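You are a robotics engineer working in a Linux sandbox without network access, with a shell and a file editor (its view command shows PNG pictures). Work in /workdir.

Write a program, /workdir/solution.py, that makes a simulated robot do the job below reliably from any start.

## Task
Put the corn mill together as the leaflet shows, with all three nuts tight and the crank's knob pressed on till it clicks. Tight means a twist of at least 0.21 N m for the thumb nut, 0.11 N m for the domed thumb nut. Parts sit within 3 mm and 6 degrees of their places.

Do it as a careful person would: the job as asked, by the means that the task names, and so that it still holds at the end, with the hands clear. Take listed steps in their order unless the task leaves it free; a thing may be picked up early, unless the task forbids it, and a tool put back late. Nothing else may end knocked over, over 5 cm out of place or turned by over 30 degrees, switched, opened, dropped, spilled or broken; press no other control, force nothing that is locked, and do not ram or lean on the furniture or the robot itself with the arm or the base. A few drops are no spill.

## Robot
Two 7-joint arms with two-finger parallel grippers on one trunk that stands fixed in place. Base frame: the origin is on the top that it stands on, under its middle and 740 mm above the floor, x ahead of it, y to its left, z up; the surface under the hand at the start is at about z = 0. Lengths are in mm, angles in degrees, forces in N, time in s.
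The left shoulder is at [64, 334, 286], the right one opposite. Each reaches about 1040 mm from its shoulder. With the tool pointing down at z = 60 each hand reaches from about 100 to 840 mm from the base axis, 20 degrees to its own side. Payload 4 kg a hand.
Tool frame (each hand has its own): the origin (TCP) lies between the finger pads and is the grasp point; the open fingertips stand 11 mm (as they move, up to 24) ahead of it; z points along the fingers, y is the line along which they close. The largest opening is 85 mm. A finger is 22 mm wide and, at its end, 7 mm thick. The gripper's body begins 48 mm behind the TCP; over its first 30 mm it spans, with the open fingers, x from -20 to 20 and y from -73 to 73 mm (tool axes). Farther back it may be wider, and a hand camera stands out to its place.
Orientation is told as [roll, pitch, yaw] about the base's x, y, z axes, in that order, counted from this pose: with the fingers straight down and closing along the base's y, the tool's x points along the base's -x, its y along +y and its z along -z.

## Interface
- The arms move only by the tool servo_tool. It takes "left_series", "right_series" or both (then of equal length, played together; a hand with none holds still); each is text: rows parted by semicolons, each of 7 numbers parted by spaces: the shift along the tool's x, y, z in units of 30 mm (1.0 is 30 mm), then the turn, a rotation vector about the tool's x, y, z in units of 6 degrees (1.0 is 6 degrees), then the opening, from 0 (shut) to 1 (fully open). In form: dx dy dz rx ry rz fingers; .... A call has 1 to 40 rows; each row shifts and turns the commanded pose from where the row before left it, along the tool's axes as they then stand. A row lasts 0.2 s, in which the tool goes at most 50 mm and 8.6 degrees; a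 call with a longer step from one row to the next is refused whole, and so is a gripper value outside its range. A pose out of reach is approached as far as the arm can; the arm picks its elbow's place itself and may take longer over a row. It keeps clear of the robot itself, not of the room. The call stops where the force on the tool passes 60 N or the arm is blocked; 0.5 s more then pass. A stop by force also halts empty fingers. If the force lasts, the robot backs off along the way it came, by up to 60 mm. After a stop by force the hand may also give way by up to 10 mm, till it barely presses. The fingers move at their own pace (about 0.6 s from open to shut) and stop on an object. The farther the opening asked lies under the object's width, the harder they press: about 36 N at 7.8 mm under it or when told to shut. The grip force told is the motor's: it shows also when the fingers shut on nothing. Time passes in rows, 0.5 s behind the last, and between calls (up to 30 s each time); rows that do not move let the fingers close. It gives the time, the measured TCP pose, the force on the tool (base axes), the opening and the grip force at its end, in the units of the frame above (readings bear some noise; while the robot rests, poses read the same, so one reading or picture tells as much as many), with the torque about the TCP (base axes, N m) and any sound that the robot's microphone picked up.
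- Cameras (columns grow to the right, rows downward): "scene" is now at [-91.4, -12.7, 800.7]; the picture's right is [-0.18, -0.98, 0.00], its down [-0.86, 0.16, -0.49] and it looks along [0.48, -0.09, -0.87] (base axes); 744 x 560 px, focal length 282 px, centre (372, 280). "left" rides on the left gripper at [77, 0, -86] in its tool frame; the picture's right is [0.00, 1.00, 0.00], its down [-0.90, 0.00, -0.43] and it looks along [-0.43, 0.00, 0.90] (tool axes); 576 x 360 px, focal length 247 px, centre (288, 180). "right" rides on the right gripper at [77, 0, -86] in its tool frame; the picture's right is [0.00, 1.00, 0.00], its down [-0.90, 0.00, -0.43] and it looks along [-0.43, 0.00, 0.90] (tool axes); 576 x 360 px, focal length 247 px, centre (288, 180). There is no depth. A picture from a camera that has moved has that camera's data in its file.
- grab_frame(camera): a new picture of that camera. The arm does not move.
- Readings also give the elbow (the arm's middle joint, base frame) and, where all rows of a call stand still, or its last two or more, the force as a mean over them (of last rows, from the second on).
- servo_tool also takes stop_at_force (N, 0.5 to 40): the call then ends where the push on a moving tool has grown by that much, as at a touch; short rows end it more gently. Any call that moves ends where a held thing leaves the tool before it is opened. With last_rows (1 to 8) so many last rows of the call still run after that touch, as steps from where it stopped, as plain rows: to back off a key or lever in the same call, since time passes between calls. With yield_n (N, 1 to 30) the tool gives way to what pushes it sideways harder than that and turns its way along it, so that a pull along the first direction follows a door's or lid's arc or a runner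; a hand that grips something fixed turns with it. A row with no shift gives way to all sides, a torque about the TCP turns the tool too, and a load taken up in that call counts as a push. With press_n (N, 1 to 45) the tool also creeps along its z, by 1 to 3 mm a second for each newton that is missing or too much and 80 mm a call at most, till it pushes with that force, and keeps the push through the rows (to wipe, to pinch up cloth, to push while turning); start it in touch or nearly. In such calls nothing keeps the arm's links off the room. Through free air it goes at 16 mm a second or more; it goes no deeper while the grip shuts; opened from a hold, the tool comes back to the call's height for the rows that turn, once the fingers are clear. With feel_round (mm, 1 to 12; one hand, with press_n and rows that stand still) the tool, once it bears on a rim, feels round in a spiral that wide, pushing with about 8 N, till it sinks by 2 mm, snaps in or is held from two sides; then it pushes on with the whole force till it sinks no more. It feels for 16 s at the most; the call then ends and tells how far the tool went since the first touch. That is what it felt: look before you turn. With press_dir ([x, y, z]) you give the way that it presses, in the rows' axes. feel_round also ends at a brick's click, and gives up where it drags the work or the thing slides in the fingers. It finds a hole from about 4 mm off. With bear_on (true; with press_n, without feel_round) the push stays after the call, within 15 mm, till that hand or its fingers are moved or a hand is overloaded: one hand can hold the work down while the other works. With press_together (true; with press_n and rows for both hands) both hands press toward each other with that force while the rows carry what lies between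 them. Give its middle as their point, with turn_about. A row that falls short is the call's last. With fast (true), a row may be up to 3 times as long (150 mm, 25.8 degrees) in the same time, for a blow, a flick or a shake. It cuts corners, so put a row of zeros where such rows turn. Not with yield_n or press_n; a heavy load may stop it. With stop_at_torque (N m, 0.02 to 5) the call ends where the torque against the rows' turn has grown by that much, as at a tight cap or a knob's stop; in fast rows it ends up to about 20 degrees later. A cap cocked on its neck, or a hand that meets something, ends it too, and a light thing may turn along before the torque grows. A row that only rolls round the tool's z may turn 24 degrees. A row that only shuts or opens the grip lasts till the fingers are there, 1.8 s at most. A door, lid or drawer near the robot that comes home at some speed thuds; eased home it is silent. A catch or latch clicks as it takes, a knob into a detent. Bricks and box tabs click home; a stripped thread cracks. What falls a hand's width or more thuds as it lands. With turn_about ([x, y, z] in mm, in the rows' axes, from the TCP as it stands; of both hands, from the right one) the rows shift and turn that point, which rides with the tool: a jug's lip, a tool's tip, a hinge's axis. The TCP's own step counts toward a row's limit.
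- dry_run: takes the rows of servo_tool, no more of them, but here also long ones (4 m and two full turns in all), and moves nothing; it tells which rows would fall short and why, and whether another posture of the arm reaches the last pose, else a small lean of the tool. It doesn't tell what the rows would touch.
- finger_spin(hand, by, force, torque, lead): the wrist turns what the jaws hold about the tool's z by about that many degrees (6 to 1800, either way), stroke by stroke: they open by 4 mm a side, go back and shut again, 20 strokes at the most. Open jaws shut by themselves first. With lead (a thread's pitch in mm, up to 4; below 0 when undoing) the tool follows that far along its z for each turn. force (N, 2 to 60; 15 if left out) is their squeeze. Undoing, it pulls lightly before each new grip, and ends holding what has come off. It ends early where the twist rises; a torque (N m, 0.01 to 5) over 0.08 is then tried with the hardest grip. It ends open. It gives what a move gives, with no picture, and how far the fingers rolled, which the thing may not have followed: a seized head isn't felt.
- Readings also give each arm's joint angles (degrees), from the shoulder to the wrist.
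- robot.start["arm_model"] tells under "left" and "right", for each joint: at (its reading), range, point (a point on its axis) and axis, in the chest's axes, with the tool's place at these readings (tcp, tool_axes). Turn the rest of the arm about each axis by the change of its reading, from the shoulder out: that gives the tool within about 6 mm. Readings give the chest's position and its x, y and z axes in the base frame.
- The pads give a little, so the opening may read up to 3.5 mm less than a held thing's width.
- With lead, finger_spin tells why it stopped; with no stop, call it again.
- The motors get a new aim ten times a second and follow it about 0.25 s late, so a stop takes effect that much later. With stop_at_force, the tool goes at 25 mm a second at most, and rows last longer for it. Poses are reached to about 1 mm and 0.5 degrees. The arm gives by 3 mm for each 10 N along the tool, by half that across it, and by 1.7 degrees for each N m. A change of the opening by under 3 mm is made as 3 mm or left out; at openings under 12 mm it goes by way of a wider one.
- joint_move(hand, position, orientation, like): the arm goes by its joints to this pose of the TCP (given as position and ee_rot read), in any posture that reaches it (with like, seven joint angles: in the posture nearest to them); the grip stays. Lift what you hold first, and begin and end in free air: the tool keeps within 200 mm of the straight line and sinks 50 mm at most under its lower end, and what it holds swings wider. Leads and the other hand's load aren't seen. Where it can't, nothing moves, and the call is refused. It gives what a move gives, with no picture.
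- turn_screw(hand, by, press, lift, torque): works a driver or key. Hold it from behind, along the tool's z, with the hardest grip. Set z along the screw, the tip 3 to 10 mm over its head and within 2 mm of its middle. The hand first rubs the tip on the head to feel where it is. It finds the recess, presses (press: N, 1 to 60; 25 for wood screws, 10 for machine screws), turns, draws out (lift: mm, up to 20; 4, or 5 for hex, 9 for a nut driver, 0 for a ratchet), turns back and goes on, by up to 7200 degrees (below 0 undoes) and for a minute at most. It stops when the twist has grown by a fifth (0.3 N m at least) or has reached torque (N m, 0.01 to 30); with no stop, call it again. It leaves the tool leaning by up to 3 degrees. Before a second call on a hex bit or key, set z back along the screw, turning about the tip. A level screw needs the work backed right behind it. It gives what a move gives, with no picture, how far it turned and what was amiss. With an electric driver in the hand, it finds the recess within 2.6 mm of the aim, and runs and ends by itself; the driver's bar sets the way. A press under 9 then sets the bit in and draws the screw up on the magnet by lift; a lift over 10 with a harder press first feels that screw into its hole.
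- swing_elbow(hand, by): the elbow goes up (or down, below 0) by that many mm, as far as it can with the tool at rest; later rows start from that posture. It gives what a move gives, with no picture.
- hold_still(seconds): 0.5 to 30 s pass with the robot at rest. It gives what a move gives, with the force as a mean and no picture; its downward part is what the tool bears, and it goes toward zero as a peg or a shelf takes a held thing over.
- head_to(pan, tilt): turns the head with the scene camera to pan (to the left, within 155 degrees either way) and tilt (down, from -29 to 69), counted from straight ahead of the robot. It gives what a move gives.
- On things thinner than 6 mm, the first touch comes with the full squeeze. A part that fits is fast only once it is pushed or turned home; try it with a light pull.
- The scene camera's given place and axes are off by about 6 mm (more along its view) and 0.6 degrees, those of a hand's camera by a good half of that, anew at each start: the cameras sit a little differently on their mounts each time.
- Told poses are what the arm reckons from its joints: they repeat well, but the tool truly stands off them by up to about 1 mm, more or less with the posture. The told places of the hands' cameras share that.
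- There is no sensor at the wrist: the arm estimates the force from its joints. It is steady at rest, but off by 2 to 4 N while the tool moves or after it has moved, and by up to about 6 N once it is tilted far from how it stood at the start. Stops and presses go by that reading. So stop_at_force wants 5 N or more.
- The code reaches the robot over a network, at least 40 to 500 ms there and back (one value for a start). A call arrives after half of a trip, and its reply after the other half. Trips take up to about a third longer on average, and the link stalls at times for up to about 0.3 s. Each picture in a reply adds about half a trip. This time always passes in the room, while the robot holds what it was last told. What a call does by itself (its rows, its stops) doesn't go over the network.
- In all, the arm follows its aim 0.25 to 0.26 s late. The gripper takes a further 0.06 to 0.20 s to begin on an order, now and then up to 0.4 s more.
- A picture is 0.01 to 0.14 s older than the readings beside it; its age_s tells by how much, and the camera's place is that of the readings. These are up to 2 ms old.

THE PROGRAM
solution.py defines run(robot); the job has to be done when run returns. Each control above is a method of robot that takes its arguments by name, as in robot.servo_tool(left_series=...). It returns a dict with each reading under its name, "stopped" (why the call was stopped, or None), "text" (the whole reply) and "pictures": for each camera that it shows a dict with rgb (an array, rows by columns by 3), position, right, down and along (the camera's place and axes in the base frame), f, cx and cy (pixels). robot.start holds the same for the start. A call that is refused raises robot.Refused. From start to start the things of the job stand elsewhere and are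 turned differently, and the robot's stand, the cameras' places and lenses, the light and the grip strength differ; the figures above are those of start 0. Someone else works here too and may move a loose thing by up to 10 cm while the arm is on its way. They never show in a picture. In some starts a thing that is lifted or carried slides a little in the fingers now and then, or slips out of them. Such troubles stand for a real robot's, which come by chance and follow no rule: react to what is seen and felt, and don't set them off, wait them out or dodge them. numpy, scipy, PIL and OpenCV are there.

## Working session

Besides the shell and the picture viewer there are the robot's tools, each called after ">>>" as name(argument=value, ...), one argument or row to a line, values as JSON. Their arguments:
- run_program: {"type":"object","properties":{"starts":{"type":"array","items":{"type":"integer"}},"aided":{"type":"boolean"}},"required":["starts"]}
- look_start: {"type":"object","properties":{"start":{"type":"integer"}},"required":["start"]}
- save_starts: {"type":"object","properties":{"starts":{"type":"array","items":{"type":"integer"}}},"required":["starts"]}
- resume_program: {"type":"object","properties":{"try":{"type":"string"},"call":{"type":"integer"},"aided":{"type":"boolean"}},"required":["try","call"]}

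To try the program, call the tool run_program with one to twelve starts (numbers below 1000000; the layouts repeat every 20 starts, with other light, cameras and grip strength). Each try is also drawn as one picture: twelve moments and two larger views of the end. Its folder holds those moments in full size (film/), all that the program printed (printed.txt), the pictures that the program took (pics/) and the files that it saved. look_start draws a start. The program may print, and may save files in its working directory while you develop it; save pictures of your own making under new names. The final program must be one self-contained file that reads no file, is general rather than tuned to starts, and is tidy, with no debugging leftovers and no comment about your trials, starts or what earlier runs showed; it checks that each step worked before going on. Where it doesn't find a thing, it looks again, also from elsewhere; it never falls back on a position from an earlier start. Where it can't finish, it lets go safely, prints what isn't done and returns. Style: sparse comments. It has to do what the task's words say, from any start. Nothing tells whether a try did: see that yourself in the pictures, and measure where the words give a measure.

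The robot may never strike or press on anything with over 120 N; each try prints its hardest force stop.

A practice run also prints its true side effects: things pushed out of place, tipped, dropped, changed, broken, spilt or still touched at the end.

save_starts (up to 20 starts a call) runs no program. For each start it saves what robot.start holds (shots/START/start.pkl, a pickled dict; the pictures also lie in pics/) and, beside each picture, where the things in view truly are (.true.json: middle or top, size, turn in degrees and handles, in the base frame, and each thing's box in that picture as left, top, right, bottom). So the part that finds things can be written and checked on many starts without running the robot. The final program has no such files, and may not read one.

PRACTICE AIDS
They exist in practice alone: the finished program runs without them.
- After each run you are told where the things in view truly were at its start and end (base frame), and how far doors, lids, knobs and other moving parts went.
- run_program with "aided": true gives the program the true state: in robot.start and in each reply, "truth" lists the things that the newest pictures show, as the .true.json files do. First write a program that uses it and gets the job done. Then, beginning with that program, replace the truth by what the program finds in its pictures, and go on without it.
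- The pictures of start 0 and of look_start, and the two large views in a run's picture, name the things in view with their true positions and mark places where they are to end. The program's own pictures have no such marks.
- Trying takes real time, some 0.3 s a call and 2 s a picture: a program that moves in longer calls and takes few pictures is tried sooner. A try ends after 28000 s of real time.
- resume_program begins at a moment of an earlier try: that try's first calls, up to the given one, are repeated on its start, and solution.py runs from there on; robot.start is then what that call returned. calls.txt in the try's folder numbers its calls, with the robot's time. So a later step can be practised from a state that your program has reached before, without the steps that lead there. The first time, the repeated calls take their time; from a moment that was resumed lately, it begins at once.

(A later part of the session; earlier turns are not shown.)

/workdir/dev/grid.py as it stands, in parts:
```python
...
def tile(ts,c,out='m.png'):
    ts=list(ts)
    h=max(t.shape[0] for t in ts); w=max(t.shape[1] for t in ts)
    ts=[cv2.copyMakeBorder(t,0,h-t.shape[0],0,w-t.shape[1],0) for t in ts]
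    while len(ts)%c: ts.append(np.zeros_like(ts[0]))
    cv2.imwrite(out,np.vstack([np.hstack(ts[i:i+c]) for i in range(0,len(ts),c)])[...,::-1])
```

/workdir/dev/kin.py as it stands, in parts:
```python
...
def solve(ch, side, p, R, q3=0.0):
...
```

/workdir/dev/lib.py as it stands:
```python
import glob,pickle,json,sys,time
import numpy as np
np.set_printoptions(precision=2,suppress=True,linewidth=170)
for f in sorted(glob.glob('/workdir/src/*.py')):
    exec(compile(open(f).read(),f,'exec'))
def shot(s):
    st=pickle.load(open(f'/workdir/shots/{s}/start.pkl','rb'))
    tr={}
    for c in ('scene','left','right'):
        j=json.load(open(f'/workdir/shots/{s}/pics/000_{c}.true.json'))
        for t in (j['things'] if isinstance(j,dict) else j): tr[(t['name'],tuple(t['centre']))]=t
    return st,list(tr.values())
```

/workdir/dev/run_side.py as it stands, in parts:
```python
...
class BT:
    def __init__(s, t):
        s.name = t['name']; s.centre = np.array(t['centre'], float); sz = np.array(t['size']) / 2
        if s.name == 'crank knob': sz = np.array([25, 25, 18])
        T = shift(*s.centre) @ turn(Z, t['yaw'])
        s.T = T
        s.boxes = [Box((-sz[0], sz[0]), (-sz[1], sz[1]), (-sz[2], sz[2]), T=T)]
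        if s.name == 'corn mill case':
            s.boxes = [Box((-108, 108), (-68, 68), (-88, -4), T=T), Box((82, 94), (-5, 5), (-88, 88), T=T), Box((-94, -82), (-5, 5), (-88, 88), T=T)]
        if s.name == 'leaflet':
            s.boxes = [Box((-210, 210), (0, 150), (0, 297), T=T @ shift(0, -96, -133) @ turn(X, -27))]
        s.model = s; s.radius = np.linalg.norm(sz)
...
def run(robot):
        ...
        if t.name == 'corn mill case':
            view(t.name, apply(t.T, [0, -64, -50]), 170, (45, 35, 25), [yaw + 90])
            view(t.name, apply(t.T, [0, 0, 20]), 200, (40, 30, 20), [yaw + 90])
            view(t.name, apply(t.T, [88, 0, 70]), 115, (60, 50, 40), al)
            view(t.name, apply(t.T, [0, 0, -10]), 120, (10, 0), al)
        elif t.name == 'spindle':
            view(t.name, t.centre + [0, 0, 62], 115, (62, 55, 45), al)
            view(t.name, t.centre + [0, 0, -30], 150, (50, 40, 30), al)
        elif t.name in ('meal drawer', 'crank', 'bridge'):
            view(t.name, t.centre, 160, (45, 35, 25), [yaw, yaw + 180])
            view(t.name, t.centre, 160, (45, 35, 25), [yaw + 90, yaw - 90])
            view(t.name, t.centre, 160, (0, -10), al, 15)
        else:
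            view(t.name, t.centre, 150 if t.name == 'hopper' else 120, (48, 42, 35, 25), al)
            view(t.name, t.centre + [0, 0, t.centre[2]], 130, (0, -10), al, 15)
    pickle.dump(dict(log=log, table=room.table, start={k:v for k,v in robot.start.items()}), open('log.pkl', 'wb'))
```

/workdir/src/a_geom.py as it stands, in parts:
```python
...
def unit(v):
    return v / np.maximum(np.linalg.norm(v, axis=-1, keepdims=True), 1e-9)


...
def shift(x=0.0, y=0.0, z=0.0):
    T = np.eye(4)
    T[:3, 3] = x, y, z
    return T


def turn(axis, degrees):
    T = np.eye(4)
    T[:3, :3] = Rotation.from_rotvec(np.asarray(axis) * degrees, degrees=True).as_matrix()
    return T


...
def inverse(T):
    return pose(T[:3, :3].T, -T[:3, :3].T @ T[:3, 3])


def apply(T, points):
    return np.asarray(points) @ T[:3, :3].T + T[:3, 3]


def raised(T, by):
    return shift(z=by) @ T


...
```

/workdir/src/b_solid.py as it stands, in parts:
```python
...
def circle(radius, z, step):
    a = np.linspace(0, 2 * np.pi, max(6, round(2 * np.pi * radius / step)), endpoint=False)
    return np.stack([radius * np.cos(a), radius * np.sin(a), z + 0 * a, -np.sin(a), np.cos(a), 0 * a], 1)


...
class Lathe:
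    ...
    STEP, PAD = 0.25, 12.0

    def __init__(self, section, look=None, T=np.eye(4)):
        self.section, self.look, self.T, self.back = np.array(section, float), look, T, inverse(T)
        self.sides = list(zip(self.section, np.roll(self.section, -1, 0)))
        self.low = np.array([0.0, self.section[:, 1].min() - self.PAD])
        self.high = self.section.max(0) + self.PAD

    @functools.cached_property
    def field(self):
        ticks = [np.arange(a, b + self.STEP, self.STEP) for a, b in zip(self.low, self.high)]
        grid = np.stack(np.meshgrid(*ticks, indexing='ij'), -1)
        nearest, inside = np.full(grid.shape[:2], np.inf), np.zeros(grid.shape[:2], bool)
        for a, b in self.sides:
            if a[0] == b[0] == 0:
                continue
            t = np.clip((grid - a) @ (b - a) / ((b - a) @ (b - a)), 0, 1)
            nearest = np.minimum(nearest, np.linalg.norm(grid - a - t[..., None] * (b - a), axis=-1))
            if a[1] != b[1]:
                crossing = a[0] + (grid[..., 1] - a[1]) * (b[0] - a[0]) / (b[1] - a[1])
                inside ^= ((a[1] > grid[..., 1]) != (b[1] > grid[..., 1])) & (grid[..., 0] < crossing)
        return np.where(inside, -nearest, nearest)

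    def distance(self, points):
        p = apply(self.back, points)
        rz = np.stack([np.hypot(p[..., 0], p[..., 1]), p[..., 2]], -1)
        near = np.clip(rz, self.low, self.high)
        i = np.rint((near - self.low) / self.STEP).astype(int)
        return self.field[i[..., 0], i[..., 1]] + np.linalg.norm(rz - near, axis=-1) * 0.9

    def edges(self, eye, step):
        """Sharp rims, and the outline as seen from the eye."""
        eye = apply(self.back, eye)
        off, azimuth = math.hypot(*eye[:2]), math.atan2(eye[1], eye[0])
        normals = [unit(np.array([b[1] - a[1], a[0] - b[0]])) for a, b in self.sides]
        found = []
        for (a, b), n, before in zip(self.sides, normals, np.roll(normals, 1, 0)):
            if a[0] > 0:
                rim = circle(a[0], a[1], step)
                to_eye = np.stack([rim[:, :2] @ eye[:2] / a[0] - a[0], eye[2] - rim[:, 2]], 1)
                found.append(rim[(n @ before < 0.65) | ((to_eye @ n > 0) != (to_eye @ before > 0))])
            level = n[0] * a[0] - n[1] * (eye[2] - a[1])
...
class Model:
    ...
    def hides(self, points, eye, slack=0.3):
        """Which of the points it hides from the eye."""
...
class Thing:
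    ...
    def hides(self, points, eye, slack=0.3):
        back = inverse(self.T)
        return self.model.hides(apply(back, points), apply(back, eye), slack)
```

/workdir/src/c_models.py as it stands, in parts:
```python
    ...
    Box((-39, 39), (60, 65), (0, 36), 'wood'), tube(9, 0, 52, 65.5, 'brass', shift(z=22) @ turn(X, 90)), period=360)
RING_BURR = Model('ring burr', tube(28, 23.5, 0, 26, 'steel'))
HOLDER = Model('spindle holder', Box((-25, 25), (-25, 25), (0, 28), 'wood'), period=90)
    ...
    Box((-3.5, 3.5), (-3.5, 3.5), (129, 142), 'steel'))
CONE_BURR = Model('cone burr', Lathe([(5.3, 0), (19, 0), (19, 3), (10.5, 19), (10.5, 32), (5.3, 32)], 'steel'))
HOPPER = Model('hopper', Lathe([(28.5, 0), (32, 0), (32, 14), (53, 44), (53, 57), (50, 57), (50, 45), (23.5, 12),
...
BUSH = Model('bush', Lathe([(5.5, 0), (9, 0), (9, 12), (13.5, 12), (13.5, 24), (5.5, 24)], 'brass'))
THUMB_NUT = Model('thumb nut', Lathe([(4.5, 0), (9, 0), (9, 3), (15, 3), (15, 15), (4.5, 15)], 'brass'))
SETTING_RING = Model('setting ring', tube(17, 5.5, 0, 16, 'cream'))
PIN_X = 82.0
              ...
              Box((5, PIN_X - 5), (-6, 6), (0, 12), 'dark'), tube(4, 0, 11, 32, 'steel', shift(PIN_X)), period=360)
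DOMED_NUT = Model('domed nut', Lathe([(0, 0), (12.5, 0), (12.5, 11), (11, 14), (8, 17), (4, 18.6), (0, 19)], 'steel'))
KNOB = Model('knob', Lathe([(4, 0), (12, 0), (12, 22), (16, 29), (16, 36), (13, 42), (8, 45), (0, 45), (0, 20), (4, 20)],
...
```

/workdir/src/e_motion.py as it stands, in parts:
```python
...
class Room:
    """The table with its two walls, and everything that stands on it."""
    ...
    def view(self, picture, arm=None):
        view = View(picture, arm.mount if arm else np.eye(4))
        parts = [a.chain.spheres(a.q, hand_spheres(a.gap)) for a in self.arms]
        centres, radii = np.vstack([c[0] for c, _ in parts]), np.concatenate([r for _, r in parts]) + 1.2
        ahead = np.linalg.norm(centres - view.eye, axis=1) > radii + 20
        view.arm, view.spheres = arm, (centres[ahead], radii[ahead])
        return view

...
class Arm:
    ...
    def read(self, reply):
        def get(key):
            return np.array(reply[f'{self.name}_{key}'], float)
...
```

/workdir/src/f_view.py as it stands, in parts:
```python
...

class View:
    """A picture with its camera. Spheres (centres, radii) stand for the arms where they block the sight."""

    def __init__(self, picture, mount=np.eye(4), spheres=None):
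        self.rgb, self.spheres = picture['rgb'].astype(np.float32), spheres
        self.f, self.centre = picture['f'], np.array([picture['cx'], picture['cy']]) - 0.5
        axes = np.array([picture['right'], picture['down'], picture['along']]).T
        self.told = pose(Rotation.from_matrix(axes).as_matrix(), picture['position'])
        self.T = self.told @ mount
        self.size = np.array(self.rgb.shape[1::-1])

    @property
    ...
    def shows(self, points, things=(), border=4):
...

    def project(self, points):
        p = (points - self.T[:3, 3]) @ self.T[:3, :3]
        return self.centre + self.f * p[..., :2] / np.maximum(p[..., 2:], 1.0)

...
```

View /workdir/m.png

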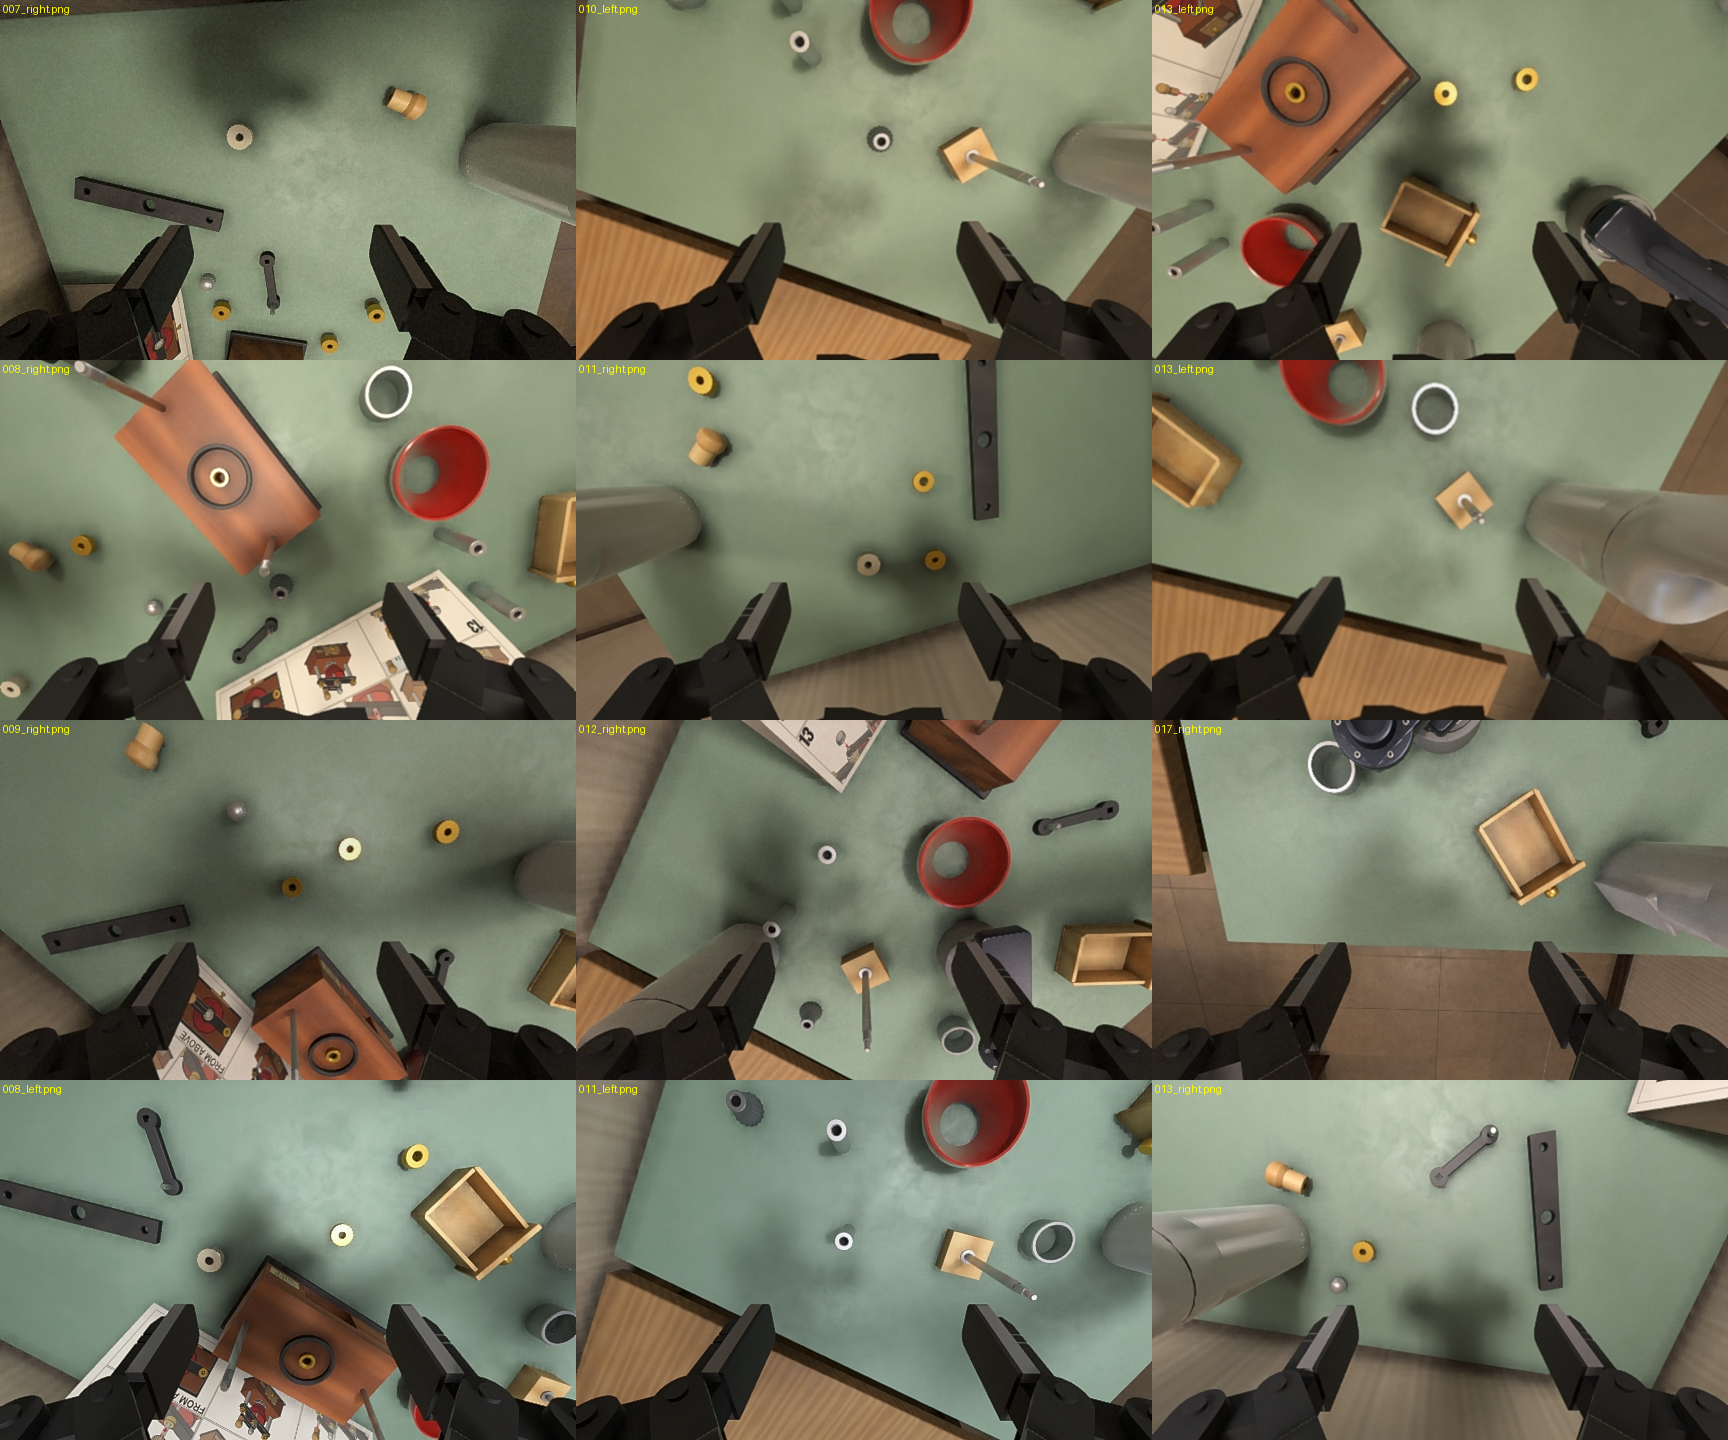

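```bash
cd /workdir && python3 - <<'E'
s=open('/workdir/src/f_view.py').read()
s=s.replace('''    def project(self''','''    @functools.cached_property
    def contrast(self):
        """Relative contrast across each of the directions, as pictures stacked on each other."""
        soft = cv2.GaussianBlur(self.rgb, (0, 0), 0.7)
        light = 8 * (cv2.GaussianBlur(soft.mean(2), (0, 0), 5) + 30)
        gx, gy = cv2.Sobel(soft, -1, 1, 0), cv2.Sobel(soft, -1, 0, 1)
        xx, xy, yy = [np.mean(a * b, 2) / light ** 2 for a, b in ((gx, gx), (gx, gy), (gy, gy))]
        across = [np.sqrt(np.abs(xx * c * c + 2 * xy * c * s + yy * s * s)) for c, s in self.DIRECTIONS.tolist()]
        return np.maximum(np.array(across) - 0.8 * np.roll(across, len(across) // 2, 0), 0)

    @functools.cached_property
    def ridges(self):
        """How surely a sharp edge lies at each pixel, for each direction."""
        ridges = []
        for contrast, direction in zip(self.contrast, self.DIRECTIONS):
            near, far = [[cv2.warpAffine(contrast, np.c_[np.eye(2), s * by * direction], contrast.shape[::-1])
                          for s in (-1, 1)] for by in (1, 3)]
            ridge = sureness(contrast - np.minimum(*far)) * (contrast >= np.maximum(*near))
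            ridges.append(np.maximum(ridge, 0.6 * cv2.dilate(ridge, np.ones((3, 3)))))
        return np.array(ridges)

    def direction(self, normals):
        count = len(self.DIRECTIONS)
        return np.rint(np.arctan2(normals[..., 1], normals[..., 0]) / np.pi * count).astype(int) % count

    def project(self''',1)
s=s.replace('''where they block the sight."""
''','''where they block the sight."""
    DIRECTIONS = circle(1, 0, np.pi / 12)[:12, :2]
''')
s=s.replace('''class View:''','''def sureness(contrast):
    squared = np.maximum(contrast, 0) ** 2
    return squared / (squared + 0.014 ** 2)


class View:''')
open('/workdir/src/f_view.py','w').write(s)
E
cat > src/g_fit.py <<'E'


class Outline:
    """Those edges of a thing that a view should show."""

    def __init__(self, view, thing, others=(), spacing=2.5):
        self.view, self.thing = view, thing
        eye = apply(inverse(thing.T), view.eye)
        edges = thing.model.edges(eye, spacing * np.linalg.norm(eye - thing.model.middle) / view.f)
        edges = edges[~thing.model.hides(edges[:, :3], eye)]
        self.edges = edges[view.shows(apply(thing.T, edges[:, :3]), [o for o in others if o is not thing])]
        self.share = len(self.edges) / max(len(edges), 1)

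    def pixels(self, T=None):
        T = self.thing.T if T is None else T
        return self.view.project(self.edges[:, :3] @ np.swapaxes(T[..., :3, :3], -1, -2) + T[..., None, :3, 3])

    def normals(self, T=None):
        T = self.thing.T if T is None else T
        along = self.view.project(apply(T, self.edges[:, :3] + 0.1 * self.edges[:, 3:])) - self.pixels(T)
        return unit(along[:, ::-1] * [1, -1])

    def match(self, reach):
        """For each point the picture's nearest clear edge: its pixel, the normal, and how sure it is."""
        pixels, normals, (width, height) = self.pixels(), self.normals(), self.view.size
        offsets = np.arange(-round(4 * reach) - 6, round(4 * reach) + 7) / 2
        probes = np.clip(pixels[:, None] + offsets[:, None] * normals[:, None], 1, [width - 2, height - 2])
        probes[..., 1] += self.view.direction(normals)[:, None] * height
        c = cv2.remap(self.view.contrast.reshape(-1, width), probes.astype(np.float32), None, cv2.INTER_CUBIC)
        before, here, after = c[:, 5:-7], c[:, 6:-6], c[:, 7:-5]
        sure = sureness(here - np.minimum(c[:, :-12], c[:, 12:])) * ((here > before) & (here >= after))
        peaks = offsets[6:-6] + 0.25 * (after - before) / np.maximum(2 * here - before - after, 1e-6)
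        best = np.arange(len(c)), np.argmax(sure * here ** 0.25 * np.exp(-0.5 * (offsets[6:-6] / reach) ** 2), 1)
        return pixels + np.clip(peaks[best], -2 * reach, 2 * reach)[:, None] * normals, normals, sure[best]

    def score(self):
        """The share of the edges that the picture bears out."""
        if len(self.edges) < 8:
            return 0.0
        targets, _, sure = self.match(1.0)
        return float(np.mean(sure * np.exp(-np.sum((targets - self.pixels()) ** 2, 1) / (2 * 0.7 ** 2))))

    def rough_scores(self, T, shifts):
        """Scores of the pose T under many small shifts."""
        poses = np.tile(T, (len(shifts), 1, 1))
        poses[:, :3, 3] += shifts
        u, v = np.clip(np.rint(self.pixels(poses)).astype(int), 0, self.view.size - 1).transpose(2, 0, 1)
        return self.view.ridges[self.view.direction(self.normals(T)), v, u].mean(1)


def adjust(outlines, place, spread, reaches=(2.5, 1.5, 1.0, 0.7)):
    """Finds the numbers, of the given spread about 0, with which place() lays the outlines on the pictures."""
    outlines, spread = [o for o in outlines if len(o.edges)], np.asarray(spread, float)
    x = np.zeros(len(spread))
    for reach in reaches if outlines else ():
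        place(x)
        targets, normals, sure = map(np.concatenate, zip(*[o.match(reach) for o in outlines]))

        def misses(values):
            place(values)
            return np.sum((np.vstack([o.pixels() for o in outlines]) - targets) * normals, 1)
        miss = misses(x)
        J = np.stack([(misses(x + step) - miss) * 100 for step in np.eye(len(x)) / 100], 1)
        step = np.zeros(len(x))
        for _ in range(4):
            weighted = J.T * sure / (1 + ((miss + J @ step) / (0.6 * reach)) ** 2)
            step = -np.linalg.solve(weighted @ J + np.diag(spread ** -2.0), weighted @ miss + x / spread ** 2)
        x += step
    place(x)
    return x


def twist(values):
    """A shift and a turn from six numbers."""
    return shift(*values[:3]) @ turn(values[3:], 1)
E
cat > dev/data.py <<'E'
exec(open('/workdir/dev/lib.py').read())
NAMES={'corn mill case':'CASE','meal drawer':'DRAWER','ring burr':'RING_BURR','spindle':'SPINDLE','cone burr':'CONE_BURR','hopper':'HOPPER','sleeve':'SLEEVE','bridge':'BRIDGE','brass bush':'BUSH','thumb nut':'THUMB_NUT','setting ring':'SETTING_RING','crank':'CRANK','domed thumb nut':'DOMED_NUT','crank knob':'KNOB','leaflet':'LEAFLET'}
def true_pose(t):
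    n=t['name']; c=np.array(t['centre'],float)
    T=shift(c[0],c[1],0)@turn(Z,t['yaw'])
    if n=='spindle': T=raised(T,8)
    if n=='crank': T=T@shift(-40)
    if n=='crank knob': T=shift(*c)@turn(Z,t['yaw'])@turn(Y,t['tilt'])@shift(z=-22.5)
    return T
class Fake: pass
def load_run(name):
    d=pickle.load(open(f'/workdir/runs/{name}/log.pkl','rb'))
    r=Fake(); r.start=d['start']; room=Room(d['table']); arms=[Arm(r,n,room) for n in ('left','right')]
    views=[]; truth={}
    for e in [dict(truth=d['start'].get('truth'))]+d['log']:
        for t in e['truth'] or []:
            if t['name'] in NAMES: truth.setdefault((t['name'],round(t['centre'][0]),round(t['centre'][1])),t)
    for e in d['log']:
        for i,a in enumerate(arms):
            a.q=e['q'][i]; a.gap=e['gap'][i] if isinstance(e.get('gap'),list) else 85.3
        arm={'left':arms[0],'right':arms[1]}.get(e['hand'])
        v=room.view(e['pic'],arm); v.tag=e.get('tag',''); v.tool=e['T']; v.hand=e['hand']; views.append(v)
    things=[]
    for t in truth.values():
        if any(o.t['name']==t['name'] and np.linalg.norm(np.array(o.t['centre'])-t['centre'])<10 for o in things): continue
        th=Thing(globals()[NAMES[t['name']]],true_pose(t)); th.t=t; things.append(th)
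        if t['name']=='spindle':
            h=Thing(HOLDER,raised(th.T,-8)); h.t=dict(t,name='holder'); things.append(h)
    return room,views,things
def overlay(view,outlines,box=None,size=480,gamma=.75):
    px=np.vstack([o.pixels() for o in outlines]) if outlines else np.array([[0,0],view.size])
    lo,hi=(px.min(0)-8,px.max(0)+8) if box is None else map(np.array,box)
    c=(lo+hi)/2; k=size/(hi-lo).max(); sg=-1 if view.T[2,1]>0 else 1
    M=np.array([[sg*k,0,size/2-sg*k*c[0]],[0,sg*k,size/2-sg*k*c[1]]])
    im=cv2.warpAffine((255*(view.rgb/255)**gamma).astype('u1'),M,(size,size),flags=cv2.INTER_CUBIC)
    for o in outlines:
        for p in o.pixels()@M[:,:2].T+M[:,2]: cv2.circle(im,tuple(np.rint(p*16).astype(int)),16,(0,255,255),-1,cv2.LINE_AA,4)
    return im
def label(im,t): cv2.putText(im,t,(3,14),0,.45,(255,255,0)); return im
sys.path.insert(0,'/workdir/dev'); from grid import tile
def seek(o,R=8,step=1.):
    g=np.array([(x,y,0) for x in np.arange(-R,R+.1,step) for y in np.arange(-R,R+.1,step)])
    s=o.rough_scores(o.thing.T,g); o.thing.T=shift(*g[s.argmax()])@o.thing.T
E
cat > dev/t_fit.py <<'E'
exec(open('dev/data.py').read())
ims=[]
for run in sys.argv[1].split(','):
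    room,views,things=load_run(run)
    for v in views:
        if v.tag not in sys.argv[2].split(','): continue
        th=min([t for t in things if t.t['name']==v.tag],key=lambda t:np.linalg.norm(t.centre-v.tool[:3,3]))
        t0=time.time()
        T0=th.T; o=Outline(v,th,things); seek(o); T1=th.T; o=Outline(v,th,things)
        def place(x): th.T=shift(*x[:3])@T1@turn(x[3:],1)
        x=adjust([o],place,[4,4,3,.4,.4,1]); o=Outline(v,th,things)
        ims.append(label(overlay(v,[o]),'%s %.2f'%(v.tag,o.score()))); print(v.tag,v.hand,th.T[:3,3]-T0[:3,3],x[3:],len(o.edges),round(time.time()-t0,2)); th.T=T0
tile(ims,4)
E
python3 dev/t_fit.py 007_start6,007_start10 "corn mill case,meal drawer"
```

```text
corn mill case left [-3.59 -1.92 -1.01] [ 0.61 -0.22 -0.71] 1050 0.33
corn mill case left [-0.84  3.26 -1.53] [-0.82 -0.   -0.13] 938 0.19
corn mill case left [-0.32  0.48 -0.63] [-0.39 -0.36 -0.56] 221 0.21
corn mill case right [-1.56 -2.86 -0.48] [ 0.22 -0.12 -0.39] 912 0.22
meal drawer right [0.39 5.46 1.35] [ 0.16 -2.04  0.02] 688 0.14
meal drawer left [ 4.22  1.4  -0.59] [-0.49 -0.27 -0.  ] 726 0.18
meal drawer right [ 0.26 -4.07  1.51] [ 0.23 -0.76 -0.01] 589 0.15
corn mill case left [-0.8   0.52 -0.54] [-0.78 -1.16 -1.38] 979 0.19
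corn mill case right [ 2.82  3.37 -1.06] [-0.85 -0.27  0.04] 936 0.19
corn mill case right [-0.25 -2.65 -4.25] [-0.31  0.04 -0.45] 219 0.2
corn mill case left [ 3.86 -3.97 -0.26] [ 0.24 -0.    0.16] 899 0.2
meal drawer left [ 3.12 -0.5   0.08] [ 0.04  0.3  -0.26] 699 0.17
meal drawer left [-2.91  1.55 -0.85] [-0.54 -0.17 -0.45] 701 0.13
meal drawer right [1.09 0.4  1.37] [-0.47 -0.13 -0.15] 550 0.14/workdir/src/g_fit.py:33: RuntimeWarning: invalid value encountered in power
  best = np.arange(len(c)), np.argmax(sure * here ** 0.25 * np.exp(-0.5 * (offsets[6:-6] / reach) ** 2), 1)
```

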